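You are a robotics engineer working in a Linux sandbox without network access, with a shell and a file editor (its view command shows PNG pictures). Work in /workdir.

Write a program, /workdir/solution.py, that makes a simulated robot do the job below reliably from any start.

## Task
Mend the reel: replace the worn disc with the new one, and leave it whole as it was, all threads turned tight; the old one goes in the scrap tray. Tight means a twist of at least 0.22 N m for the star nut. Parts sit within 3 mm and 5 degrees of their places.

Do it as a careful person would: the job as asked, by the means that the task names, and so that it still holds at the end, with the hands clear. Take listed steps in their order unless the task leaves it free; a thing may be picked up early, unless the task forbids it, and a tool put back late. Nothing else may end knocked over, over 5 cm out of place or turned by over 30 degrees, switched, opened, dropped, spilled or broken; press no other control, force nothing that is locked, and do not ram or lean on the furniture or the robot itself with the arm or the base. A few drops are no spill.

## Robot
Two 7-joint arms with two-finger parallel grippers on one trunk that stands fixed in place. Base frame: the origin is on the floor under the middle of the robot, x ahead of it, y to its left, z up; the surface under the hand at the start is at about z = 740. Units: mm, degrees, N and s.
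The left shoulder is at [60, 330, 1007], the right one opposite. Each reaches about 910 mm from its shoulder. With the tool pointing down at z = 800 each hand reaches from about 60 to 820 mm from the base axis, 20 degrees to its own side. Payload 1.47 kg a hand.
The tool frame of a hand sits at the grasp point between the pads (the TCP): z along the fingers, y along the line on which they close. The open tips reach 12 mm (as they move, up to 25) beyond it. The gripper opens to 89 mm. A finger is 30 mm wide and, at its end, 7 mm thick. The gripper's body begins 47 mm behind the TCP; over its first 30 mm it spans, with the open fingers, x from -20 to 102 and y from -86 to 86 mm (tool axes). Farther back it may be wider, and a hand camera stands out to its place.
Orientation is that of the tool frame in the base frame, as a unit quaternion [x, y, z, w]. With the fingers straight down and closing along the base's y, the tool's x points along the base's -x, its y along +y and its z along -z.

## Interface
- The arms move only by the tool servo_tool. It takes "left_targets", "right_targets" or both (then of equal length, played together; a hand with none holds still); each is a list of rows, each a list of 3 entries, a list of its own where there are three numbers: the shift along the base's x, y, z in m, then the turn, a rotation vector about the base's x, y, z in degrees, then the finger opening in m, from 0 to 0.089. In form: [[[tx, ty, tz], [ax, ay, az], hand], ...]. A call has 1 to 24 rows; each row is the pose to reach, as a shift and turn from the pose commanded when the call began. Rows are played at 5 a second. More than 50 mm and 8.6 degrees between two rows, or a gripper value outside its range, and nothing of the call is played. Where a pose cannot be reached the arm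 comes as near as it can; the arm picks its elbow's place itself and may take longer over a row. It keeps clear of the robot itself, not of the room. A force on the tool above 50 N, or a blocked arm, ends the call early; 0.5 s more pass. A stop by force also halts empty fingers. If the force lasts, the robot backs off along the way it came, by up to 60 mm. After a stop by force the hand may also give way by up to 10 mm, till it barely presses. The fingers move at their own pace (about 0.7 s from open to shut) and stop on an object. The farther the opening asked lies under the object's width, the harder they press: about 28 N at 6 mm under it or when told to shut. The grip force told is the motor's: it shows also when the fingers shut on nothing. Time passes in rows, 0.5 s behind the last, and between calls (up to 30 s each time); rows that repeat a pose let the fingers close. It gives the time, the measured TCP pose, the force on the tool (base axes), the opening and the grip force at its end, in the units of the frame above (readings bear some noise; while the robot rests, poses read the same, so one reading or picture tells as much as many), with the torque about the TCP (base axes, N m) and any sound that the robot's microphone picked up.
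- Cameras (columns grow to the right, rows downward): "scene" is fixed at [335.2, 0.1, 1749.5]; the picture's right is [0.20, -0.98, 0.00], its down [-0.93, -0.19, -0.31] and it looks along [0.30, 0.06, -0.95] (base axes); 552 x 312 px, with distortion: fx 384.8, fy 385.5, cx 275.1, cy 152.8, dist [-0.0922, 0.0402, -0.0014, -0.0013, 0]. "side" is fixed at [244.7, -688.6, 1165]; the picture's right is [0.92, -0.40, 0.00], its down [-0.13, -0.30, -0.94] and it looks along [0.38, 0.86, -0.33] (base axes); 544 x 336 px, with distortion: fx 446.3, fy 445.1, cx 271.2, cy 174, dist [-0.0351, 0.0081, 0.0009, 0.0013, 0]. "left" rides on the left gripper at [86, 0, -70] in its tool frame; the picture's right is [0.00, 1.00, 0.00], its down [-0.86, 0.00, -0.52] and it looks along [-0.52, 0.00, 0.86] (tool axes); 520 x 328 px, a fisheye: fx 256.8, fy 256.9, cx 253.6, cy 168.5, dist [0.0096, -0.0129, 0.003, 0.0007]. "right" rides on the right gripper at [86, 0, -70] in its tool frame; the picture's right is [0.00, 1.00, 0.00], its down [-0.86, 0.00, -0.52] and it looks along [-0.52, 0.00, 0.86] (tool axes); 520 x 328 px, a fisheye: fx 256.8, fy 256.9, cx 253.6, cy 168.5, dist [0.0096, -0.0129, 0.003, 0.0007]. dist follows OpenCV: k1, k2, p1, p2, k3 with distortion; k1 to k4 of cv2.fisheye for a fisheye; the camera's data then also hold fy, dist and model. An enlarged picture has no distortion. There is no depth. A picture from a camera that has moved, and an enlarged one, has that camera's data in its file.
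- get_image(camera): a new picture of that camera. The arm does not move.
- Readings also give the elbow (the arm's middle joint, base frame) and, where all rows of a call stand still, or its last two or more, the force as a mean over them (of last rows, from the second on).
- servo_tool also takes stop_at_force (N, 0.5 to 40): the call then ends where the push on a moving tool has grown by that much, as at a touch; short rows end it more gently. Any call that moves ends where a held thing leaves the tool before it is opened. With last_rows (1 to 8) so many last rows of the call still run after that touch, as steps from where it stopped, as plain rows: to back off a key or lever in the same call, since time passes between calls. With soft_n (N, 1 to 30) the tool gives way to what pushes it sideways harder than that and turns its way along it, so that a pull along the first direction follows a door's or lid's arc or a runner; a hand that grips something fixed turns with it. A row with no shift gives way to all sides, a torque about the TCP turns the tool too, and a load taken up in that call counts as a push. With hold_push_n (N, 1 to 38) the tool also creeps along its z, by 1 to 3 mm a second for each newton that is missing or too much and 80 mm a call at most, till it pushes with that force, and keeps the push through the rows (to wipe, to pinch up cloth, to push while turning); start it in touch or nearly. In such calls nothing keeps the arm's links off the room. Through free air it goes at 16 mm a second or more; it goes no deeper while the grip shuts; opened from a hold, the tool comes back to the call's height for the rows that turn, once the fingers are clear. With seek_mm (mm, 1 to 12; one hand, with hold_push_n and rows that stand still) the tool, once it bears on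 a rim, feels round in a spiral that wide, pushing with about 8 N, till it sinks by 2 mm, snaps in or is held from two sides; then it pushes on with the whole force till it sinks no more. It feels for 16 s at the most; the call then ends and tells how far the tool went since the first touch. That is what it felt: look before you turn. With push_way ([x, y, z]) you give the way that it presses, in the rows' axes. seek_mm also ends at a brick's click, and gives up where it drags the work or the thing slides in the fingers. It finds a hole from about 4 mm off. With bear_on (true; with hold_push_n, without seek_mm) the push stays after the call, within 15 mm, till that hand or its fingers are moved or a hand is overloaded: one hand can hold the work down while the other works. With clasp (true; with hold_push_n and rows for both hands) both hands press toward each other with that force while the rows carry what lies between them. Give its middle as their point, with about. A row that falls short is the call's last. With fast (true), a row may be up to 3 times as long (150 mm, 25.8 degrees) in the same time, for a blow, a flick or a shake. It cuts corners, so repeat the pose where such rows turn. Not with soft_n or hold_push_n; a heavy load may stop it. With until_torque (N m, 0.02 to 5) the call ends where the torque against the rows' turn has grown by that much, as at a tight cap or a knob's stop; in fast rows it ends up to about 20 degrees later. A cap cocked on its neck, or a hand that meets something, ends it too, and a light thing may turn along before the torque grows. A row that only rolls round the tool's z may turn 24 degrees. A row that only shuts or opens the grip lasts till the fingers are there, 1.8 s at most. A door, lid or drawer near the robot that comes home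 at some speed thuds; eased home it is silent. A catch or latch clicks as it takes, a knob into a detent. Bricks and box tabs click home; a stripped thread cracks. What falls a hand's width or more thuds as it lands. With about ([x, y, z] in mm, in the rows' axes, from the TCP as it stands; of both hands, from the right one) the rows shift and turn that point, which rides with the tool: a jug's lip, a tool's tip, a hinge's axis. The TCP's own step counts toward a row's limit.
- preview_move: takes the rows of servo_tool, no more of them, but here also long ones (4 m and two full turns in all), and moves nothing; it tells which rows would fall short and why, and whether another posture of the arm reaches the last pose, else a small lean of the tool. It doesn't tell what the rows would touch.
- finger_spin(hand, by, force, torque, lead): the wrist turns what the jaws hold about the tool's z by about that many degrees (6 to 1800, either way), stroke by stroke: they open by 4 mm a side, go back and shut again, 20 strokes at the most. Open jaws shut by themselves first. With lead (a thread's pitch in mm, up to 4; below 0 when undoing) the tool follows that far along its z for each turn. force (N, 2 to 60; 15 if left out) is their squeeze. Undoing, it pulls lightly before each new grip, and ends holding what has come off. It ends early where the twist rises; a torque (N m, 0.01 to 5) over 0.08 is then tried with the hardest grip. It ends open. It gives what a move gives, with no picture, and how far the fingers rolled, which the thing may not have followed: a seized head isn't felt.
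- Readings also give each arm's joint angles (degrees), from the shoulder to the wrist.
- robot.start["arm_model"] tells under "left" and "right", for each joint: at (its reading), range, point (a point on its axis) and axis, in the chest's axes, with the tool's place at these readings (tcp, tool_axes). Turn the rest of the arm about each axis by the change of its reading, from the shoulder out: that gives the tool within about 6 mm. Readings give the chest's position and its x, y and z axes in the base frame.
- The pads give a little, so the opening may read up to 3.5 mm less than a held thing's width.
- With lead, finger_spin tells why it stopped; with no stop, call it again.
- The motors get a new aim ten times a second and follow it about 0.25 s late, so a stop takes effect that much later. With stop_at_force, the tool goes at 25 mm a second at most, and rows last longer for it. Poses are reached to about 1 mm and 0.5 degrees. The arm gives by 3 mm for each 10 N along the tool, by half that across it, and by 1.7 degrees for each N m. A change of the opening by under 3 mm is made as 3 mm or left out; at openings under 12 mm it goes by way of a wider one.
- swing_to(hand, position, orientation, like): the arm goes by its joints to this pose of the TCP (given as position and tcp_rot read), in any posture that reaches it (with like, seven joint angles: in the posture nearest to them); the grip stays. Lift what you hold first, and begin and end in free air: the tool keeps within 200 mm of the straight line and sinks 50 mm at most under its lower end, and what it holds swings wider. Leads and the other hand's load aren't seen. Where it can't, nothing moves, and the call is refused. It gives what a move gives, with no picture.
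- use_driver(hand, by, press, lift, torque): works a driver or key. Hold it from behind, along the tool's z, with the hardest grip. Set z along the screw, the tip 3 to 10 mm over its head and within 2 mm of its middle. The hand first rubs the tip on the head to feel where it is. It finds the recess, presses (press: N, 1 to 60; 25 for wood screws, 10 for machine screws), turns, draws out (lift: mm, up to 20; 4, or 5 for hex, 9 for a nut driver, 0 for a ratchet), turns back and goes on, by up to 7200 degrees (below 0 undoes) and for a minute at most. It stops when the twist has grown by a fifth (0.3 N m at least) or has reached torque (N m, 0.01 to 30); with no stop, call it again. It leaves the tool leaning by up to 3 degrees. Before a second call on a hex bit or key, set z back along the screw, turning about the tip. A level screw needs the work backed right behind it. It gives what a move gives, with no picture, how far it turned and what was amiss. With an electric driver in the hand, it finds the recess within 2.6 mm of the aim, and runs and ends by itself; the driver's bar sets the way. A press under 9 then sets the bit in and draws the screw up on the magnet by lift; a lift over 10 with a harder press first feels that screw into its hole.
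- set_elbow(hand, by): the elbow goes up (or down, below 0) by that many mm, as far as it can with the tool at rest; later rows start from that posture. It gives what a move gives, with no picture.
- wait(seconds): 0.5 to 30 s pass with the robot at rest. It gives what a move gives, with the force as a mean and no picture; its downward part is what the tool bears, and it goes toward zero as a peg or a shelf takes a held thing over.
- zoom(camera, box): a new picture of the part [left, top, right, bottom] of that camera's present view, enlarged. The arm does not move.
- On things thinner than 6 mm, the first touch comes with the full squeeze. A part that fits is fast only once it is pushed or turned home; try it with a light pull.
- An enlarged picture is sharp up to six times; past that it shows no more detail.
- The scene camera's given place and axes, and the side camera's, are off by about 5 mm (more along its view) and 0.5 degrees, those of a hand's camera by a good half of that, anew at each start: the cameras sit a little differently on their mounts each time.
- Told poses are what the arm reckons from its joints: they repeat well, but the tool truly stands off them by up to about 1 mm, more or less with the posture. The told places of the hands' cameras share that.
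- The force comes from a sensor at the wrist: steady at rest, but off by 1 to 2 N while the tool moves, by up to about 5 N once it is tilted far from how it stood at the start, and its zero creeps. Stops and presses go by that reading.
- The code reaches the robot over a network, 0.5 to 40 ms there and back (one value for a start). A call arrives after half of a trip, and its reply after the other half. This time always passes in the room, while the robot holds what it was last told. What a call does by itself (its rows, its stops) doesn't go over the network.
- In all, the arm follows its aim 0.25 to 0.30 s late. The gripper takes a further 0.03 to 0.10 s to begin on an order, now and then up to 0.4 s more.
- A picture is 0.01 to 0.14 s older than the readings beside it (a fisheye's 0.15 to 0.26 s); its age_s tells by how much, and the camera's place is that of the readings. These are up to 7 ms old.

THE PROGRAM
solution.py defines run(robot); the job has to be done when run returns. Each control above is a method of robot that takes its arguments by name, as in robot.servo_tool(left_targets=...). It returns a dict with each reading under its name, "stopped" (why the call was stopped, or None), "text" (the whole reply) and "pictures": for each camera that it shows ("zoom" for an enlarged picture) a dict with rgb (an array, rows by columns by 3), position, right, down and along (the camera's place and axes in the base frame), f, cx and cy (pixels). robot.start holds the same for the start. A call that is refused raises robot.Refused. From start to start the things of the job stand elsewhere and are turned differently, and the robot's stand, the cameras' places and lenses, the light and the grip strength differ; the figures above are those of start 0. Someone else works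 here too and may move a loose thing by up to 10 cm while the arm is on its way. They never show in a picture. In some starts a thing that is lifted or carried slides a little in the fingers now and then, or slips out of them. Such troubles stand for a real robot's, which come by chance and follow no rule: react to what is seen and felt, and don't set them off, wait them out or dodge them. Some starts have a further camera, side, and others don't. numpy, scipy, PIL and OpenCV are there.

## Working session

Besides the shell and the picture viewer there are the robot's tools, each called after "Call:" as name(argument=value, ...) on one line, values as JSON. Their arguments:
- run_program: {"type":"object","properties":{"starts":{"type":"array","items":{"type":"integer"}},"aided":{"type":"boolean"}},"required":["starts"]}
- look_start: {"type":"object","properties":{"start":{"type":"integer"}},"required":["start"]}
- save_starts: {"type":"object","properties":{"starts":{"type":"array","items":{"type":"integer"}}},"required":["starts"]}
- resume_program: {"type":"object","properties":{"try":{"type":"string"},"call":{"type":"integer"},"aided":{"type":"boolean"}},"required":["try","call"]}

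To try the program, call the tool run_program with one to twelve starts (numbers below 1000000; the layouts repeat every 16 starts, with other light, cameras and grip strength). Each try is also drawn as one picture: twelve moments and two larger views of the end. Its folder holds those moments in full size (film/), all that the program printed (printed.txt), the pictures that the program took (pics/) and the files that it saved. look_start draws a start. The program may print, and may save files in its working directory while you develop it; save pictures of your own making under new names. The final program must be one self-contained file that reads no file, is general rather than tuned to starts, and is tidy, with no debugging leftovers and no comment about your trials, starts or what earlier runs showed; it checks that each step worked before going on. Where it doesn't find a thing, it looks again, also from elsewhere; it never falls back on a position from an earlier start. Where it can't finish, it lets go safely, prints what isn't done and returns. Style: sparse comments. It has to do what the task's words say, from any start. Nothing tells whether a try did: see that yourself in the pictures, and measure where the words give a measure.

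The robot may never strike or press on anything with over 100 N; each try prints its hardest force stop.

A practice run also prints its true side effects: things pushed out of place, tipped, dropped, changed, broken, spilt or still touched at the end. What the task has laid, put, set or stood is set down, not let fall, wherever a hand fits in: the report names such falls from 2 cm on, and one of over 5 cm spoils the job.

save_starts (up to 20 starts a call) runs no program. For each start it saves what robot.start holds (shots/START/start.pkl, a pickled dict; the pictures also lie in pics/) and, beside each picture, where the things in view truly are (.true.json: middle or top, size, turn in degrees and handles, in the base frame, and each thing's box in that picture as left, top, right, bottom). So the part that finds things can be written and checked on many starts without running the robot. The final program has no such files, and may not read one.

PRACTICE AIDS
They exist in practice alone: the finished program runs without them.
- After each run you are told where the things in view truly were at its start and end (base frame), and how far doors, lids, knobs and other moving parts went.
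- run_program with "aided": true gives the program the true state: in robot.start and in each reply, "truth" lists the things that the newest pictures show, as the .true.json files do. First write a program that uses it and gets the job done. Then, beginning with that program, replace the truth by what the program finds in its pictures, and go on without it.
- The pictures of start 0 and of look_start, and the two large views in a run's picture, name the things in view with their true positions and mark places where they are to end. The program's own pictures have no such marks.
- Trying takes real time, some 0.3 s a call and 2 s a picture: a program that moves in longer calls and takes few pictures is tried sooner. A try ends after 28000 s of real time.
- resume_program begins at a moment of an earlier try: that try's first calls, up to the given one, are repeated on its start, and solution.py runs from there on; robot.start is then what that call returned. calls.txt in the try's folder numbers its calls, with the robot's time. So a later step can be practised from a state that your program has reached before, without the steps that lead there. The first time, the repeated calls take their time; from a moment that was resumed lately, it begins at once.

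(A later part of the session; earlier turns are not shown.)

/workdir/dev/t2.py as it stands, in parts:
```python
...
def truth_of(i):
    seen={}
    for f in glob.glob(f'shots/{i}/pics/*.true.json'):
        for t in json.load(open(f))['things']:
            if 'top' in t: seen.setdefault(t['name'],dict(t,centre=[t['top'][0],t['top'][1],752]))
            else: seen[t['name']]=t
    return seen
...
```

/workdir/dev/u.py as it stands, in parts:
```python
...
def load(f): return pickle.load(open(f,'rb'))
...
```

```bash
cd /workdir; cat dev/base2.py; echo ------; cat solution.py | tail -120
```

```text
import numpy as np, cv2
from scipy.spatial.transform import Rotation as Rot
DOWN = Rot.from_quat([0,1,0,0])
def ori(yaw, lean=(0,0)):
    return Rot.from_rotvec([lean[0],lean[1],0],degrees=True)*Rot.from_euler('z',yaw,degrees=True)*DOWN
def tip(w): return 12+np.sqrt(55**2-(w/2-9.03)**2)-42.04
class Arm:
    def __init__(s, robot, name):
        s.r=robot; s.n=name; s.last=robot.start; s.open=89.
        s.aim=s.p; s.aimR=s.R
        x=s.R.apply([-1,0,0]); s.yaw=np.degrees(np.arctan2(x[1],x[0])); 
        s.yaw+=360*round((s.j7+140-s.yaw)/360); s.lean=np.zeros(2)
    p=property(lambda s: np.array(s.last[s.n+'_position'],float))
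    R=property(lambda s: Rot.from_quat(s.last[s.n+'_tcp_rot']))
    j7=property(lambda s: s.last[s.n+'_joint angles'][6])
    F=property(lambda s: np.array(s.last.get(s.n+'_mean force',s.last[s.n+'_ft_force']),float))
    M=property(lambda s: np.array(s.last[s.n+'_moment'],float))
    w=property(lambda s: s.last[s.n+'_width'])
    def play(s, poses, **kw):
        for k in range(0,len(poses),24):
            part=poses[k:k+24]
            rows=[[list((p-s.aim)/1000),list((ori(y,l)*s.aimR.inv()).as_rotvec(degrees=True)),o/1000] for p,y,l,o in part]
            s.last=s.r.servo_tool(**{s.n+'_targets':rows}, **kw)
            p,y,l,o=part[-1]; s.open=o
            if s.last['stopped'] or 'hold_push_n' in kw or 'soft_n' in kw:
                s.sync()
                if s.last['stopped']: return False
            else:
                s.yaw,s.lean=y,np.array(l); s.aimR=ori(y,l)
                s.aim=p+0.25*(s.p-p) if np.linalg.norm(s.F)<3 else p
        return True
    def sync(s):
        s.aim=s.p; s.aimR=s.R
        x=s.R.apply([-1,0,0]); y=np.degrees(np.arctan2(x[1],x[0])); s.yaw=y+360*round((s.j7+160-y)/360)
    def path(s,start,p=None,yaw=None,lean=None,open=None,step=45,roll=8):
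        p0,y0,l0,o0=start
        p=p0 if p is None else np.array(p,float); yaw=y0 if yaw is None else yaw
        lean=l0 if lean is None else np.array(lean,float); open=o0 if open is None else open
        n=int(max(1,np.ceil(np.linalg.norm(p-p0)/step),np.ceil((abs(yaw-y0)/roll+np.linalg.norm(lean-l0)/8))))
        return [(p0+(p-p0)*i/n,y0+(yaw-y0)*i/n,l0+(lean-l0)*i/n,open) for i in range(1,n+1)]
    def go(s,p=None,yaw=None,lean=None,open=None,step=45,roll=8,hold=0,**kw):
        ps=s.path((s.aim,s.yaw,s.lean,s.open),p,yaw,lean,open,step,roll)
        return s.play(ps+ps[-1:]*hold,**kw)
    def roll(s,yaw,rate=23,**kw): return s.go(yaw=yaw,roll=rate,**kw)
    def z(s,z,**kw): return s.go([s.aim[0],s.aim[1],z],**kw)
    def show(s,tag):
        r=s.last
        std={'stopped','text','clock','chest position','chest axes','truth','pictures'}
        ex={k[:25]:v for k,v in r.items() if k not in std and not k.startswith('left') and not k.startswith('right') and not k.startswith('stopped')}
        print(tag,r.get('clock'),s.p,'yaw %.1f'%s.yaw,'F',s.F,'M',s.M,'w',s.w,r[s.n+'_finger_force'],'j7',s.j7,(r['stopped'] or '')[:110],ex or '')
def project(pic,P):
    P=np.atleast_2d(P)-pic['position']
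    c=np.stack([P@pic['right'],P@pic['down'],P@pic['along']],1)
    f=pic['f']; fy=pic.get('fy',f); d=pic.get('dist')
    x=c[:,0]/c[:,2]; y=c[:,1]/c[:,2]
    if pic.get('model')=='fisheye':
        r=np.hypot(c[:,0],c[:,1])+1e-9; t=np.arctan2(r,c[:,2])
        td=t*(1+d[0]*t**2+d[1]*t**4+d[2]*t**6+d[3]*t**8)
        x=td*c[:,0]/r; y=td*c[:,1]/r
    elif d is not None and pic.get('model')=='radial':
        r2=x*x+y*y; k=1+d[0]*r2+d[1]*r2**2+d[4]*r2**3
        x,y=x*k+2*d[2]*x*y+d[3]*(r2+2*x*x), y*k+d[2]*(r2+2*y*y)+2*d[3]*x*y
    return np.stack([f*x+pic['cx'],fy*y+pic['cy']],1)
import pickle
_n=[0]
def zoom_at(arm,P,half_mm,tag=''):
    if not hasattr(arm,'lens'): arm.lens=arm.r.start['pictures'].get(arm.n) or arm.r.get_image(camera=arm.n)['pictures'][arm.n]
    pic=dict(arm.lens)
    R=arm.R
    pic.update(position=arm.p+R.apply([86,0,-70]),right=R.apply([0,1,0]),down=R.apply([-.8555,0,-.5178]),along=R.apply([-.5178,0,.8555]))
    u,v=project(pic,P)[0]; half=max(20,pic['f']*half_mm/np.linalg.norm(P-pic['position']))
    r=arm.r.zoom(camera=arm.n,box=[int(max(0,u-half)),int(max(0,v-half)),int(min(520,u+half)),int(min(328,v+half))])
    _n[0]+=1
    pickle.dump(dict(pic=r['pictures']['zoom'],p=arm.p,q=arm.R.as_quat(),w=arm.w,truth=r.get('truth'),P=np.array(P),clock=arm.last['clock']),open('z%03d_%s.pkl'%(_n[0],tag),'wb'))
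    return r
def T(r,name):
    l=[t for t in r.get('truth',[]) if t['name']==name and 'centre' in t]
    return l[0] if l else None
def truth(r,*names):
    for n in names:
        t=T(r,n)
        if t: print('   ',t['name'],t.get('centre'),t.get('yaw'),t.get('tilt'),t['foot_top_z'])
------
import numpy as np, cv2
from scipy.spatial.transform import Rotation as Rot
DOWN = Rot.from_quat([0,1,0,0])
def ori(yaw, lean=(0,0)):
    return Rot.from_rotvec([lean[0],lean[1],0],degrees=True)*Rot.from_euler('z',yaw,degrees=True)*DOWN
def tip(w): return 12+np.sqrt(55**2-(w/2-9.03)**2)-42.04
class Arm:
    def __init__(s, robot, name):
        s.r=robot; s.n=name; s.last=robot.start; s.open=89.
        s.aim=s.p; s.aimR=s.R
        x=s.R.apply([-1,0,0]); s.yaw=np.degrees(np.arctan2(x[1],x[0])); 
        s.yaw+=360*round((s.j7+140-s.yaw)/360); s.lean=np.zeros(2)
    p=property(lambda s: np.array(s.last[s.n+'_position'],float))
    R=property(lambda s: Rot.from_quat(s.last[s.n+'_tcp_rot']))
    j7=property(lambda s: s.last[s.n+'_joint angles'][6])
    F=property(lambda s: np.array(s.last.get(s.n+'_mean force',s.last[s.n+'_ft_force']),float))
    M=property(lambda s: np.array(s.last[s.n+'_moment'],float))
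    w=property(lambda s: s.last[s.n+'_width'])
    def play(s, poses, **kw):
        for k in range(0,len(poses),24):
            part=poses[k:k+24]
            rows=[[list((p-s.aim)/1000),list((ori(y,l)*s.aimR.inv()).as_rotvec(degrees=True)),o/1000] for p,y,l,o in part]
            s.last=s.r.servo_tool(**{s.n+'_targets':rows}, **kw)
            p,y,l,o=part[-1]; s.open=o
            if s.last['stopped'] or 'hold_push_n' in kw or 'soft_n' in kw:
                s.sync()
                if s.last['stopped']: return False
            else:
                s.yaw,s.lean=y,np.array(l); s.aimR=ori(y,l)
                s.aim=p+0.25*(s.p-p) if np.linalg.norm(s.F)<3 else p
        return True
    def sync(s):
        s.aim=s.p; s.aimR=s.R
        x=s.R.apply([-1,0,0]); y=np.degrees(np.arctan2(x[1],x[0])); s.yaw=y+360*round((s.j7+160-y)/360)
    def path(s,start,p=None,yaw=None,lean=None,open=None,step=45,roll=8):
        p0,y0,l0,o0=start
        p=p0 if p is None else np.array(p,float); yaw=y0 if yaw is None else yaw
        lean=l0 if lean is None else np.array(lean,float); open=o0 if open is None else open
        n=int(max(1,np.ceil(np.linalg.norm(p-p0)/step),np.ceil((abs(yaw-y0)/roll+np.linalg.norm(lean-l0)/8))))
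        return [(p0+(p-p0)*i/n,y0+(yaw-y0)*i/n,l0+(lean-l0)*i/n,open) for i in range(1,n+1)]
    def go(s,p=None,yaw=None,lean=None,open=None,step=45,roll=8,hold=0,**kw):
        ps=s.path((s.aim,s.yaw,s.lean,s.open),p,yaw,lean,open,step,roll)
        return s.play(ps+ps[-1:]*hold,**kw)
    def roll(s,yaw,rate=23,**kw): return s.go(yaw=yaw,roll=rate,**kw)
    def z(s,z,**kw): return s.go([s.aim[0],s.aim[1],z],**kw)
    def show(s,tag):
        r=s.last
        std={'stopped','text','clock','chest position','chest axes','truth','pictures'}
        ex={k[:25]:v for k,v in r.items() if k not in std and not k.startswith('left') and not k.startswith('right') and not k.startswith('stopped')}
        print(tag,r.get('clock'),s.p,'yaw %.1f'%s.yaw,'F',s.F,'M',s.M,'w',s.w,r[s.n+'_finger_force'],'j7',s.j7,(r['stopped'] or '')[:110],ex or '')
def project(pic,P):
    P=np.atleast_2d(P)-pic['position']
    c=np.stack([P@pic['right'],P@pic['down'],P@pic['along']],1)
    f=pic['f']; fy=pic.get('fy',f); d=pic.get('dist')
    x=c[:,0]/c[:,2]; y=c[:,1]/c[:,2]
    if pic.get('model')=='fisheye':
        r=np.hypot(c[:,0],c[:,1])+1e-9; t=np.arctan2(r,c[:,2])
        td=t*(1+d[0]*t**2+d[1]*t**4+d[2]*t**6+d[3]*t**8)
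        x=td*c[:,0]/r; y=td*c[:,1]/r
    elif d is not None and pic.get('model')=='radial':
        r2=x*x+y*y; k=1+d[0]*r2+d[1]*r2**2+d[4]*r2**3
        x,y=x*k+2*d[2]*x*y+d[3]*(r2+2*x*x), y*k+d[2]*(r2+2*y*y)+2*d[3]*x*y
    return np.stack([f*x+pic['cx'],fy*y+pic['cy']],1)
import pickle
_n=[0]
def zoom_at(arm,P,half_mm,tag=''):
    if not hasattr(arm,'lens'): arm.lens=arm.r.start['pictures'].get(arm.n) or arm.r.get_image(camera=arm.n)['pictures'][arm.n]
    pic=dict(arm.lens)
    R=arm.R
    pic.update(position=arm.p+R.apply([86,0,-70]),right=R.apply([0,1,0]),down=R.apply([-.8555,0,-.5178]),along=R.apply([-.5178,0,.8555]))
    u,v=project(pic,P)[0]; half=max(20,pic['f']*half_mm/np.linalg.norm(P-pic['position']))
    r=arm.r.zoom(camera=arm.n,box=[int(max(0,u-half)),int(max(0,v-half)),int(min(520,u+half)),int(min(328,v+half))])
    _n[0]+=1
    pickle.dump(dict(pic=r['pictures']['zoom'],p=arm.p,q=arm.R.as_quat(),w=arm.w,truth=r.get('truth'),P=np.array(P),clock=arm.last['clock']),open('z%03d_%s.pkl'%(_n[0],tag),'wb'))
    return r
def T(r,name):
    l=[t for t in r.get('truth',[]) if t['name']==name and 'centre' in t]
    return l[0] if l else None
def truth(r,*names):
    for n in names:
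        t=T(r,n)
        if t: print('   ',t['name'],t.get('centre'),t.get('yaw'),t.get('tilt'),t['foot_top_z'])
def run(robot):
    L=Arm(robot,'left'); R=Arm(robot,'right')
    L.open=54; L.lean=np.array([0,-35.]); L.yaw=0
    c=np.array([640.,200])
    L.go([560,200,950],lean=(0,0)); L.roll(90)
    s=[631,30]; w=38; off=2+tip(w)
    L.go([*s,930],open=w+16); L.z(830); zoom_at(L,np.array([*s,745]),45,'table_new disc'); L.z(740+off,hold=1); L.go(open=w-9); L.show('grip')
    zoom_at(L,L.p+[0,0,-15],35,'ontable_new disc')
    L.z(865+off); L.go([*c,865+off]); truth(zoom_at(L,L.p+[0,0,-15],35,'held_new disc'),'new disc')
    def sh(t): 
        print(t,L.last['clock'],(L.p-[*c,off]).round(1),'F',L.F,'w',L.w,(L.last['stopped'] or '')[:200],[l for l in L.last['text'].split('\n')[-4:] if not l.startswith(('chest','stopped','left','right'))])
    for t in [(0,0),(0,1.5),(-2.5,0),(0,-3.5)]:
        L.go([*(c+t),856+off],yaw=90,hold=1); sh(f'B {t}')
        L.z(815+off,step=4,stop_at_force=12,soft_n=2); sh('   soft')
        L.z(858+off,step=10)
    for t in [(0,0),(0,1.5),(-2.5,0),(0,-3.5)]:
        L.go([*(c+t),856+off],yaw=90,hold=1); sh(f'A {t}')
        for k in range(3):
            L.z(815+off,step=4,stop_at_force=5); sh('   down')
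            if not L.last['stopped']: break
            L.go(hold=1,hold_push_n=5,seek_mm=4); sh('   seek')
            if L.p[2]<815+off: break
        L.z(858+off,step=10)
    for t in [(0,0),(0,1.0),(-1,0),(0,-1),(1,0)]:
        L.go([*(c+t),856+off],yaw=90,hold=1); sh(f'C {t}')
        L.z(815+off,step=4,stop_at_force=20); sh('   down')
        L.z(858+off,step=10)
    truth(zoom_at(L,L.p+[0,0,-15],35,'held_new disc'),'new disc')
```

```bash
cd /workdir; cat dev/u.py dev/t1.py dev/t2.py dev/t3.py dev/geo.py dev/mont.py dev/pm.py; cat runs/010_start14/printed.txt | head -60; python3 -c "
import pickle
s=pickle.load(open('shots/0/start.pkl','rb'))
print(s.keys()); print(s['arm_model']); 
for k,p in s['pictures'].items(): print(k,{a:b for a,b in p.items() if a!='rgb'})
"
```

```text
import sys,pickle,numpy as np,cv2,json,glob
sys.path.insert(0,'/workdir/dev')
from base2 import project
from PIL import Image
def load(f): return pickle.load(open(f,'rb'))
def loadpng(f):
    d=json.load(open(f[:-4]+'.json')); d={k:(np.array(v) if isinstance(v,list) else v) for k,v in d.items()}
    d['rgb']=np.array(Image.open(f).convert('RGB')); return d
def plane(pic,o,ex,ey,nx,ny,res):
    u,v=np.meshgrid((np.arange(nx)-nx//2)*res,(np.arange(ny)-ny//2)*res)
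    P=np.array(o,float)+u[...,None]*np.array(ex)+v[...,None]*np.array(ey)
    uv=project(pic,P.reshape(-1,3)).reshape(ny,nx,2).astype(np.float32)
    return cv2.remap(pic['rgb'],uv[...,0],uv[...,1],cv2.INTER_CUBIC)
def grid(im,res,step):
    im=im.copy(); ny,nx=im.shape[:2]
    for k in range(-40,41):
        x=int(nx//2+k*step/res); y=int(ny//2+k*step/res)
        if 0<=x<nx: im[::3,x]=(255,0,255) if k else (0,255,255)
        if 0<=y<ny: im[y,::3]=(255,0,255) if k else (0,255,255)
    return im
from u import *
import time
exec(''.join(open(f'src/{f}.py').read() for f in ('a_head','b_parts','c_view')))
from PIL import ImageDraw
PN={'star nut':NUT,'spring collar':COLLAR,'reel crank':CRANK,'reel spool':SPOOL,'worn disc':WORN_DISC,'new disc':NEW_DISC}
def draw(view,part,place,R,txt=''):
    im=view.picture['rgb'].copy()
    for u,v in view.project(part.edges[:,0]@R.T+place): cv2.circle(im,(int(round(u)),int(round(v))),2,(255,0,255),-1)
    cv2.putText(im,txt,(5,25),0,0.8,(255,255,255),2); return im
def tile(ims,cols,size,out='v.png'):
    M=np.zeros((size*((len(ims)+cols-1)//cols),size*cols,3),np.uint8)
    for k,i in enumerate(ims): M[(k//cols)*size:(k//cols+1)*size,(k%cols)*size:(k%cols+1)*size]=cv2.resize(i,(size,size),interpolation=cv2.INTER_AREA)
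    Image.fromarray(M).save(out)
if __name__=='__main__':
  ims=[]
  for f in sorted(glob.glob('runs/006_start14/z*table*pkl')+glob.glob('runs/010*/z*_table*pkl')+glob.glob('runs/006*/z*cal*pkl')):
    d=load(f); v=View(d['pic']); name=f.split('table_')[1][:-4] if 'table' in f else 'star nut'
    part=PN[name]; P=d['P'].astype(float); P[2]=740 if 'table' in f else 841
    t=time.time(); pl,yaw,s=fit_level(v,part,P,9,*((-90,20) if part is CRANK else ()))
    other={n[:7]:round(fit_level(v,q,P,9)[2],2) for n,q in PN.items() if q is not part and q is not CRANK and n!='new disc'}
    print(f[5:],(pl-P).round(2),round(yaw,1),round(s,2),round(time.time()-t,2),other)
    ims.append(draw(v,part,pl,turned(yaw),'%.2f'%s))
  tile(ims,6,260)
from t1 import *
def truth_of(i):
    seen={}
    for f in glob.glob(f'shots/{i}/pics/*.true.json'):
        for t in json.load(open(f))['things']:
            if 'top' in t: seen.setdefault(t['name'],dict(t,centre=[t['top'][0],t['top'][1],752]))
            else: seen[t['name']]=t
    return seen
def grid_pts(z,res=2):
    x,y=np.meshgrid(np.arange(250,950,res),np.arange(-550,550,res),indexing='ij')
    return np.stack([x,y,np.full(x.shape,z)],-1).astype(float)
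if __name__=='__main__':
  np.set_printoptions(precision=2,suppress=True,linewidth=200)
  ims=[]
  for i in range(16):
    s=load(f'shots/{i}/start.pkl'); T=truth_of(i)
    for cam in ('left','right'):
        v=View(s['pictures'][cam]); img=v.colours(grid_pts(745))
        ok=(img[...,1]>img[...,0]*1.08)&(img[...,1]>img[...,2]*1.05)&(img[...,1]>40); tb=np.median(img[ok],0)
        def feat(P):
            c=np.median(v.colours(np.array(P,float)[None])[0],0); n=np.log((c+8)/(tb+8)); return np.array([n[0]-n[1],n[2]-n[1],np.log(c.sum()/tb.sum())])
        ring=lambda c,r,z:[[c[0]+r*np.cos(a),c[1]+r*np.sin(a),z] for a in np.arange(0,6.28,.3)]
        if cam=='right' or i%4==0: print(i,cam,tb,'disc',feat(ring(T['new disc']['centre'],11,749)),'tray',feat(ring(T['scrap tray']['centre'],20,744)),'nut',feat(ring(T['star nut']['centre'],9,854)),'blue',feat(ring(T['star nut']['centre'],22,819)[7:13]))
        if i in (1,7,8,11): ims.append(img[::-1,::-1].astype(np.uint8))
  Image.fromarray(np.vstack([np.hstack(ims[k:k+2]) for k in range(0,8,2)])).save('v.png')
from t2 import *
np.set_printoptions(precision=1,suppress=True,linewidth=200)
for i in range(16):
    s=load(f'shots/{i}/start.pkl'); T=truth_of(i); out=[]
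    for cam in ('left','right','scene'):
        t=time.time(); v=View(s['pictures'][cam])
        d=[(round(apart(p,T['new disc']['centre'])),round(q,2)) for p,q,_ in Chart(v,746).spots(NEW_DISC)]
        r=[(round(apart(p,T['star nut']['centre'])),round(q,2)) for p,q in Chart(v,808).reels()[:2]]
        y=[(round(apart(p,T['scrap tray']['centre'])),round(wrap(a-T['scrap tray']['yaw'],180))) for p,a in Chart(v,756).trays()]
        out.append(f'{cam[0]} D{d} R{r} T{y}'.replace(', ',',').replace('0.','.'))
    print(i,' | '.join(out))
print(time.time()-t)
for f in sorted(glob.glob('runs/006_start14/z*held*pkl')+glob.glob('runs/008*/z*held*pkl')+glob.glob('runs/010*/z*held*pkl')):
    d=load(f); name=f.split('held_')[1][:-4]; part=PN[name]; R=Rotation.from_quat(d['q'])
    v=View(d['pic'],R.apply([2.3,-0.7,1.5]))
    P=d['p']-[0,0,24+part.hold-(2 if part is SPOOL else 0)]
    t=time.time(); pl,tilt,yaw,sc=fit_held(v,part,P,-90,R.apply([0,1,0]))
    tr=[x for x in d['truth'] if x['name']==name][0]
    print(f[5:],pl-P,round(tilt,1),round(yaw,1),round(sc,2),round(time.time()-t,2),tr['tilt'],tr['foot_top_z'][0]-P[2])
from u import *
d=load('runs/006_start14/z003_cal.pkl'); pic=d['pic']
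im=plane(pic,[640,200,854],[1,0,0],[0,1,0],500,500,0.1)
m=((im[...,0].astype(int)-im[...,2]>60)&(im[...,0]>200)).astype(np.uint8)
cs,_=cv2.findContours(m,cv2.RETR_EXTERNAL,cv2.CHAIN_APPROX_NONE); c=max(cs,key=cv2.contourArea)
M=cv2.moments(c); ce=np.array([M['m10'],M['m01']])/M['m00']; p=(c[:,0]-ce)*0.1
r=np.hypot(*p.T)+0.05; th=np.degrees(np.arctan2(p[:,1],p[:,0]))
print('centre',(ce-250)*.1)
a=np.abs((th-90+30)%60-30)
for k in range(0,31,3): print(k,round(r[np.abs(a-k)<0.8].mean(),2),end='; ')
s=loadpng('runs/002_start0/pics/013_zoom.png')
side=grid(plane(s,[590,150,820],[0,1,0],[0,0,-1],800,500,0.2),0.2,10)
s=load('runs/006_start14/z026_bare.pkl')['pic']
side2=grid(plane(s,[640,200,800],[0,1,0],[0,0,-1],500,700,0.2),0.2,10)
s=loadpng('runs/002_start0/pics/000_side.png')
s=loadpng('runs/002_start0/pics/009_left.png')
top=grid(plane(s,[590,150,756],[0,-1,0],[-1,0,0],800,400,0.5),0.5,20)
out=np.zeros((900,1300,3),np.uint8); out[:500,:800]=side; out[:700,800:]=side2; out[500:,:800]=top
Image.fromarray(out).save('v.png')
import sys, numpy as np
from PIL import Image, ImageDraw
def mont(files,out,cols=2,scale=1.0,label=True):
    ims=[Image.open(f).convert('RGB') for f in files]
    ims=[i.resize((int(i.width*scale),int(i.height*scale)),Image.LANCZOS) for i in ims]
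    W=max(i.width for i in ims);H=max(i.height for i in ims)
    M=Image.new('RGB',(W*cols,H*((len(ims)+cols-1)//cols)))
    for k,i in enumerate(ims):
        M.paste(i,((k%cols)*W,(k//cols)*H))
        if label: ImageDraw.Draw(M).text(((k%cols)*W+2,(k//cols)*H+2),'/'.join(files[k].split('/')[-3::2]),fill=(255,255,0))
    M.save(out)
if __name__=='__main__':
    mont(sys.argv[4:],sys.argv[1],int(sys.argv[2]),float(sys.argv[3]))
import sys,pickle,numpy as np
from PIL import Image, ImageDraw
def pm(files,out,cols,size):
    M=Image.new('RGB',(size*cols,size*((len(files)+cols-1)//cols)))
    for k,f in enumerate(files):
        i=Image.fromarray(pickle.load(open(f,'rb'))['pic']['rgb']); s=size/max(i.size)
        M.paste(i.resize((int(i.width*s),int(i.height*s)),Image.LANCZOS),((k%cols)*size,(k//cols)*size))
        ImageDraw.Draw(M).text(((k%cols)*size+2,(k//cols)*size+2),f.replace('runs/','')[:-4],fill=(255,255,0))
    M.save(out)
if __name__=='__main__': pm(sys.argv[4:],sys.argv[1],int(sys.argv[2]),int(sys.argv[3]))
grip 175.4 [630.3  30.  765.7] yaw 90.0 F [ 0.3   0.14 -0.25] M [-0.04 -0.05  0.  ] w 36.8 28.0 j7 -84.3  
    new disc [641.0, 200.0, 870.0] 104.0 0 [866.0, 875.0]
B (0, 0) 180.5 [ 4.000e-01 -3.000e-01  8.564e+02] F [ 0.   0.4 -0.2] w 36.8  []
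   soft 182.7 [-3.000e-01 -3.000e-01  8.364e+02] F [ 0.1  0.5 -0.6] w 36.8 stopped in row 9 (left hand): the force on the tool changed by as much as was asked; the commanded pose now lies on the row's line, as far along as the tool got []
B (0, 1.5) 184.8 [3.000e-01 1.700e+00 8.562e+02] F [ 0.  -0.1 -0.5] w 36.8  []
   soft 186.1 [6.000e-01 6.000e-01 8.515e+02] F [-0.8  0.   0.7] w 36.8 stopped in row 5 (left hand): the force on the tool changed by as much as was asked; the commanded pose now lies on the row's line, as far along as the tool got []
B (-2.5, 0) 187.8 [-2.300e+00  4.000e-01  8.567e+02] F [ 0.4  0.3 -0.4] w 36.8  []
   soft 190.0 [-8.000e-01  4.000e-01  8.361e+02] F [ 0.9  0.  -0.7] w 36.8 stopped in row 9 (left hand): the force on the tool changed by as much as was asked; the commanded pose now lies on the row's line, as far along as the tool got []
B (0, -3.5) 192.1 [-2.000e-01 -3.900e+00  8.557e+02] F [-0.1 -0.1 -0.4] w 36.8  []
   soft 193.5 [  1.3  -3.6 851.6] F [ 0.   0.6 -0.6] w 36.8 stopped in row 5 (left hand): the force on the tool changed by as much as was asked; the commanded pose now lies on the row's line, as far along as the tool got []
A (0, 0) 195.2 [1.000e+00 4.000e-01 8.562e+02] F [ 0.2  0.  -0.3] w 36.8  []
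   down 196.3 [7.000e-01 0.000e+00 8.513e+02] F [0. 0. 0.] w 36.8 stopped in row 3 (left hand): the force on the tool changed by as much as was asked; the commanded pose now lies on the row's line, as far along as the tool got []
   seek 204.9 [0.000e+00 1.000e-01 7.795e+02] F [-0.17  0.1   0.68] w 36.8  ['the left tool went since the first touch: [-0.9, 0.1, -71.5]']
A (0, 1.5) 208.1 [ -1.3   1.3 853.5] F [-0.2  0.2 -0.5] w 36.8  []
   down 209.2 [ -1.6   1.1 852. ] F [ 0.   0.  -0.2] w 36.8 stopped in row 3 (left hand): the force on the tool changed by as much as was asked; the commanded pose now lies on the row's line, as far along as the tool got []
   seek 212.6 [1.000e-01 3.000e-01 8.354e+02] F [-0.03 -0.53  1.71] w 36.8 stopped in row 2 (left hand): it sank and bears again, or is held from two sides; the commanded pose is now the measured one ['the left tool went since the first touch: [1.1, -0.9, -16.5]']
   down 214.3 [0.00e+00 3.00e-01 8.15e+02] F [ 0.2 -0.1 -0.7] w 36.8  []
A (-2.5, 0) 216.8 [-2.200e+00 -2.000e-01  8.561e+02] F [ 0.3  0.3 -0.5] w 36.8  []
   down 218.1 [-2.400e+00  1.000e-01  8.518e+02] F [0.1 0.6 0.4] w 36.8 stopped in row 4 (left hand): the force on the tool changed by as much as was asked; the commanded pose now lies on the row's line, as far along as the tool got []
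   seek 227.2 [-3.000e-01 -1.000e-01  7.796e+02] F [0.47 0.2  1.03] w 36.8  ['the left tool went since the first touch: [1.5, 0.3, -72.1]']
A (0, -3.5) 230.5 [ -1.4  -3.4 853.7] F [ 0.3  0.1 -0.6] w 36.8  []
   down 231.7 [ -0.9  -3.4 851.6] F [-0.3  0.  -0.8] w 36.8 stopped in row 3 (left hand): the force on the tool changed by as much as was asked; the commanded pose now lies on the row's line, as far along as the tool got []
   seek 242.6 [-4.000e-01  1.000e-01  7.796e+02] F [ 0.04 -0.11  1.48] w 36.8  ['the left tool went since the first touch: [0.5, 3.4, -71.8]']
C (0, 0) 245.7 [-7.000e-01  1.000e-01  8.536e+02] F [ 0.   0.  -0.7] w 36.8  []
   down 248.4 [-4.000e-01 -2.000e-01  8.138e+02] F [ 1.   0.5 -0.4] w 36.8  []
C (0, 1.0) 250.9 [-8.000e-01  1.300e+00  8.548e+02] F [-0.1  0.1 -0.7] w 36.8  []
   down 253.7 [-3.000e-01  5.000e-01  8.148e+02] F [ 1.1 -2.7  0.8] w 36.3  []
C (-1, 0) 256.2 [-6.000e-01  1.000e-01  8.555e+02] F [ 0.5  0.2 -0.1] w 36.3  []
   down 258.9 [-6.000e-01 -1.000e-01  8.154e+02] F [2.5 0.4 0.3] w 36.3  []
C (0, -1) 261.4 [-3.000e-01 -7.000e-01  8.556e+02] F [ 0.4 -0.1 -0.2] w 36.3  []
   down 264.2 [-7.000e-01 -5.000e-01  8.316e+02] F [ 0.  -0.1 -0.8] w 36.3 stopped in row 11 (left hand): the force on the tool changed by as much as was asked; the commanded pose now lies on the row's line, as far along as the tool got []
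C (1, 0) 266.3 [  1.7   0.  855.5] F [ 0.2 -0.1 -0.5] w 36.3  []
   down 268.2 [ 2.600e+00 -6.000e-01  8.471e+02] F [ 0.2  0.3 -0.6] w 36.3 stopped in row 7 (left hand): the force on the tool changed by as much as was asked; the commanded pose now lies on the row's line, as far along as the tool got []
    new disc [641.0, 199.0, 870.0] 105.0 1 [865.0, 875.0]
dict_keys(['stopped', 'text', 'clock', 'left_position', 'left_tcp_rot', 'left_ft_force', 'left_moment', 'left_width', 'left_finger_force', 'left_joint angles', 'left_elbow', 'right_position', 'right_tcp_rot', 'right_ft_force', 'right_moment', 'right_width', 'right_finger_force', 'right_joint angles', 'right_elbow', 'chest position', 'chest axes', 'pictures', 'arm_model'])
{'left': {'at': [63.52, -36.22, -24.51, 118.71, -14.26, 94.76, -137.88], 'range': [[-175.0, 175.0], [-116.0, 118.0], [-175.0, 175.0], [-3.0, 181.0], [-175.0, 175.0], [-95.0, 178.0], [-175.0, 175.0]], 'point': [[60.0, 330.0, 0.0], [60.0, 330.0, 0.0], [-17.2, 485.0, 236.4], [19.5, 460.2, 264.6], [280.8, 249.7, 368.2], [280.8, 249.7, 368.2], [337.3, 198.8, 271.3]], 'axis': [[0.0, 0.0, -1.0], [0.8951, 0.446, 0.0], [0.2635, -0.5289, -0.8068], [0.6651, 0.7053, -0.2451], [-0.7394, 0.6681, -0.0839], [0.6704, 0.742, 0.0004], [-0.0009, 0.0004, 1.0]], 'slides': [False, False, False, False, False, False, False], 'tcp': [337.4, 198.7, 121.5], 'tool_axes': [[-1.0, -0.0004, -0.0009], [-0.0004, 1.0, -0.0004], [0.0009, -0.0004, -1.0]]}, 'right': {'at': [84.25, -17.67, -50.89, 116.45, -14.08, 75.31, -141.64], 'range': [[-175.0, 175.0], [-116.0, 118.0], [-175.0, 175.0], [-3.0, 181.0], [-175.0, 175.0], [-95.0, 178.0], [-175.0, 175.0]], 'point': [[60.0, -330.0, 0.0], [60.0, -330.0, 0.0], [51.1, -418.5, 279.2], [94.8, -391.1, 289.2], [381.2, -188.5, 275.3], [381.2, -188.5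, 275.3], [440.9, -141.3, 178.3]], 'axis': [[0.0, 0.0, 1.0], [-0.995, 0.1001, 0.0], [-0.0304, -0.3019, 0.9528], [-0.5537, 0.7988, 0.2355], [0.7586, 0.6004, -0.253], [-0.6206, 0.7841, 0.0001], [0.0003, 0.0004, -1.0]], 'slides': [False, False, False, False, False, False, False], 'tcp': [440.9, -141.2, 28.5], 'tool_axes': [[-1.0, -0.0001, -0.0003], [-0.0001, 1.0, 0.0004], [0.0003, 0.0004, -1.0]]}}
scene {'position': array([3.3520e+02, 1.0000e-01, 1.7495e+03]), 'right': array([ 0.1955, -0.9807,  0.    ]), 'down': array([-0.9322, -0.1859, -0.3105]), 'along': array([ 0.3045,  0.0607, -0.9506]), 'f': 384.8, 'cx': 275.1, 'cy': 152.8, 'fy': 385.5, 'dist': array([-0.0922,  0.0402, -0.0014, -0.0013,  0.    ]), 'model': 'radial', 'age_s': 0.084}
right {'position': array([ 354.2, -141.1, 1105.2]), 'right': array([7.e-04, 1.e+00, 0.e+00]), 'down': array([ 8.555e-01, -5.000e-04,  5.176e-01]), 'along': array([ 5.176e-01, -3.000e-04, -8.555e-01]), 'f': 256.8, 'cx': 253.6, 'cy': 168.5, 'fy': 256.9, 'dist': array([ 0.0096, -0.0129,  0.003 ,  0.0007]), 'model': 'fisheye', 'age_s': 0.239}
left {'position': array([ 250.4,  198.9, 1199. ]), 'right': array([ 0.e+00,  1.e+00, -8.e-04]), 'down': array([8.553e-01, 3.000e-04, 5.181e-01]), 'along': array([ 5.181e-01, -7.000e-04, -8.553e-01]), 'f': 256.8, 'cx': 253.6, 'cy': 168.5, 'fy': 256.9, 'dist': array([ 0.0096, -0.0129,  0.003 ,  0.0007]), 'model': 'fisheye', 'age_s': 0.23}
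side {'position': array([ 244.7, -688.6, 1165. ]), 'right': array([ 0.915 , -0.4033,  0.    ]), 'down': array([-0.1326, -0.3009, -0.9444]), 'along': array([ 0.3809,  0.8642, -0.3288]), 'f': 446.3, 'cx': 271.2, 'cy': 174.0, 'fy': 445.1, 'dist': array([-0.0351,  0.0081,  0.0009,  0.0013,  0.    ]), 'model': 'radial', 'age_s': 0.069}
```

View /workdir/start0/pics/000_side.png

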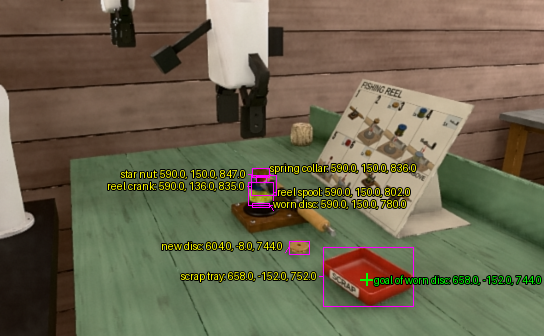

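View /workdir/start0/pics/000_scene.png

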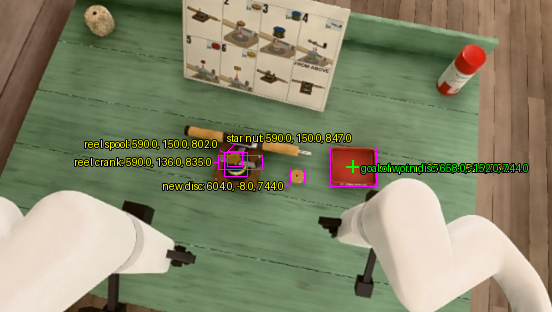

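```bash
cd /workdir; cat > dev/t4.py <<'E'
from t2 import *
for i in range(16):
    T=truth_of(i); s=load(f'shots/{i}/start.pkl')
    print(i,list(s['pictures']),'L',s['left_position'],'R',s['right_position'],'reel',T['star nut']['centre'][:2],T['star nut']['yaw'],'disc',T['new disc']['centre'][:2],'tray',T['scrap tray']['centre'][:2],T['scrap tray']['yaw'], s['chest position'],s['chest axes'][0])
print(json.dumps(truth_of(0))[:3000])
E
python3 dev/t4.py; python3 dev/mont.py v.png 4 0.7 $(for i in 0 1 2 3 4 5 6 7 8 9 10 11 12 13 14 15; do ls shots/$i/pics/*scene.png; done)
```

```text
0 ['scene', 'right', 'left', 'side'] L [337.4, 198.8, 1128.5] R [440.9, -141.3, 1035.6] reel [590.0, 150.0] -90.0 disc [604.0, -8.0] tray [658.0, -152.0] -81.0 [0.1, 0.1, 1006.8] [1.0, 0.0004, 0.0]
1 ['scene', 'right', 'left', 'side'] L [429.4, 172.5, 1078.0] R [361.1, -151.0, 1115.3] reel [590.0, 50.0] -90.0 disc [509.0, -244.0] tray [696.0, -198.0] -88.0 [0.1, 0.1, 1007.0] [1.0, 0.0, 0.0]
2 ['scene', 'right', 'left', 'side'] L [390.0, 248.8, 1048.6] R [389.5, -38.8, 1059.2] reel [640.0, 200.0] -90.0 disc [646.0, 45.0] tray [653.0, -77.0] 180.0 [-0.1, 0.1, 1006.9] [1.0, 0.0004, 0.0]
3 ['scene', 'right', 'left', 'side'] L [358.5, 157.6, 1119.6] R [374.1, -115.4, 1074.8] reel [640.0, 100.0] -90.0 disc [545.0, -9.0] tray [664.0, -145.0] 105.0 [-0.1, 0.0, 1007.0] [1.0, 0.0004, 0.0]
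4 ['scene', 'right', 'left', 'side'] L [415.7, 204.1, 1038.1] R [384.4, -71.3, 1060.5] reel [640.0, 150.0] -90.0 disc [476.0, 60.0] tray [516.0, -119.0] -63.0 [0.2, 0.0, 1007.0] [1.0, 0.0004, 0.0]
5 ['scene', 'right', 'left', 'side'] L [346.2, 184.4, 1102.3] R [373.4, -115.9, 1085.7] reel [590.0, 100.0] -90.0 disc [601.0, -11.0] tray [467.0, -69.0] -105.0 [0.0, 0.0, 1007.1] [1.0, 0.0, 0.0]
6 ['scene', 'right', 'left', 'side'] L [347.7, 181.3, 1142.2] R [380.7, -93.7, 1088.1] reel [640.0, 100.0] -90.0 disc [512.0, -64.0] tray [657.0, -142.0] -67.0 [-0.2, -0.1, 1007.0] [1.0, 0.0004, 0.0]
7 ['scene', 'right', 'left', 'side'] L [393.6, 243.4, 1103.1] R [379.0, -98.5, 1115.6] reel [640.0, 100.0] -90.0 disc [673.0, -109.0] tray [559.0, -123.0] 178.0 [0.0, 0.1, 1007.2] [1.0, 0.0004, 0.0]
8 ['scene', 'right', 'left', 'side'] L [353.9, 167.5, 1126.8] R [369.0, -129.6, 1078.2] reel [590.0, 50.0] -90.0 disc [408.0, 42.0] tray [634.0, -238.0] -121.0 [-0.1, -0.1, 1007.2] [1.0, 0.0004, 0.0]
9 ['scene', 'right', 'left', 'side'] L [373.2, 119.3, 1136.8] R [364.0, -145.4, 1124.6] reel [590.0, 50.0] -90.0 disc [477.0, -2.0] tray [574.0, -191.0] 66.0 [0.1, 0.0, 1006.9] [1.0, 0.0, 0.0]
10 ['scene', 'right', 'left', 'side'] L [363.7, 146.0, 1127.5] R [374.9, -111.8, 1124.3] reel [590.0, 100.0] -90.0 disc [501.0, -183.0] tray [691.0, -177.0] -56.0 [0.0, 0.1, 1007.0] [1.0, 0.0, 0.0]
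11 ['scene', 'right', 'left', 'side'] L [396.5, 240.1, 1059.3] R [379.7, -95.6, 1125.8] reel [690.0, 150.0] -90.0 disc [770.0, -57.0] tray [612.0, -79.0] -61.0 [0.0, 0.1, 1007.0] [1.0, 0.0, 0.0]
12 ['scene', 'right', 'left', 'side'] L [340.7, 192.0, 1139.1] R [364.7, -143.0, 1117.8] reel [590.0, 50.0] -90.0 disc [499.0, 50.0] tray [589.0, -188.0] 143.0 [0.0, 0.0, 1006.9] [1.0, 0.0, 0.0]
13 ['scene', 'right', 'left', 'side'] L [367.4, 281.6, 1113.3] R [386.9, -60.4, 1082.3] reel [590.0, 150.0] -90.0 disc [486.0, 29.0] tray [533.0, -116.0] -170.0 [0.1, 0.0, 1007.0] [1.0, 0.0004, 0.0]
14 ['scene', 'right', 'left', 'side'] L [388.8, 250.9, 1138.6] R [384.5, -74.8, 1128.3] reel [640.0, 200.0] -90.0 disc [631.0, 30.0] tray [583.0, -89.0] -114.0 [0.0, -0.1, 1006.9] [1.0, 0.0004, 0.0]
15 ['scene', 'right', 'left', 'side'] L [389.3, 250.4, 1086.9] R [384.9, -69.0, 1120.6] reel [640.0, 150.0] -90.0 disc [607.0, -1.0] tray [560.0, -146.0] -57.0 [-0.1, -0.1, 1007.1] [1.0, 0.0, 0.0]
{"new disc": {"name": "new disc", "centre": [604.0, -8.0, 744.0], "size": [38.0, 38.0, 9.0], "yaw": 118.0, "tilt": 0, "foot_top_z": [740.0, 749.0], "box": [157, 191, 174, 206]}, "reel spool": {"name": "reel spool", "centre": [590.0, 150.0, 802.0], "size": [54.0, 54.0, 34.0], "yaw": -90.0, "tilt": 0, "foot_top_z": [785.0, 819.0], "box": [216, 196, 243, 225]}, "reel crank": {"name": "reel crank", "centre": [590.0, 136.0, 835.0], "size": [110.0, 22.0, 32.0], "yaw": -90.0, "tilt": 0, "foot_top_z": [819.0, 851.0], "box": [193, 213, 251, 231]}, "spring collar": {"name": "spring collar", "centre": [590.0, 150.0, 836.0], "size": [22.0, 22.0, 10.0], "yaw": -90.0, "tilt": 0, "foot_top_z": [831.0, 841.0]}, "star nut": {"name": "star nut", "centre": [590.0, 150.0, 847.0], "size": [37.0, 33.0, 13.0], "yaw": -90.0, "tilt":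 0, "foot_top_z": [841.0, 854.0], "box": [218, 219, 238, 236]}, "worn disc": {"name": "worn disc", "centre": [590.0, 150.0, 780.0], "size": [38.0, 38.0, 9.0], "yaw": -90.0, "tilt": 0, "foot_top_z": [776.0, 785.0]}, "scrap tray": {"name": "scrap tray", "centre": [658.0, -152.0, 752.0], "size": [120.0, 100.0, 24.0], "yaw": -81.0, "tilt": 0, "foot_top_z": [740.0, 764.0], "box": [91, 194, 143, 235]}}
```

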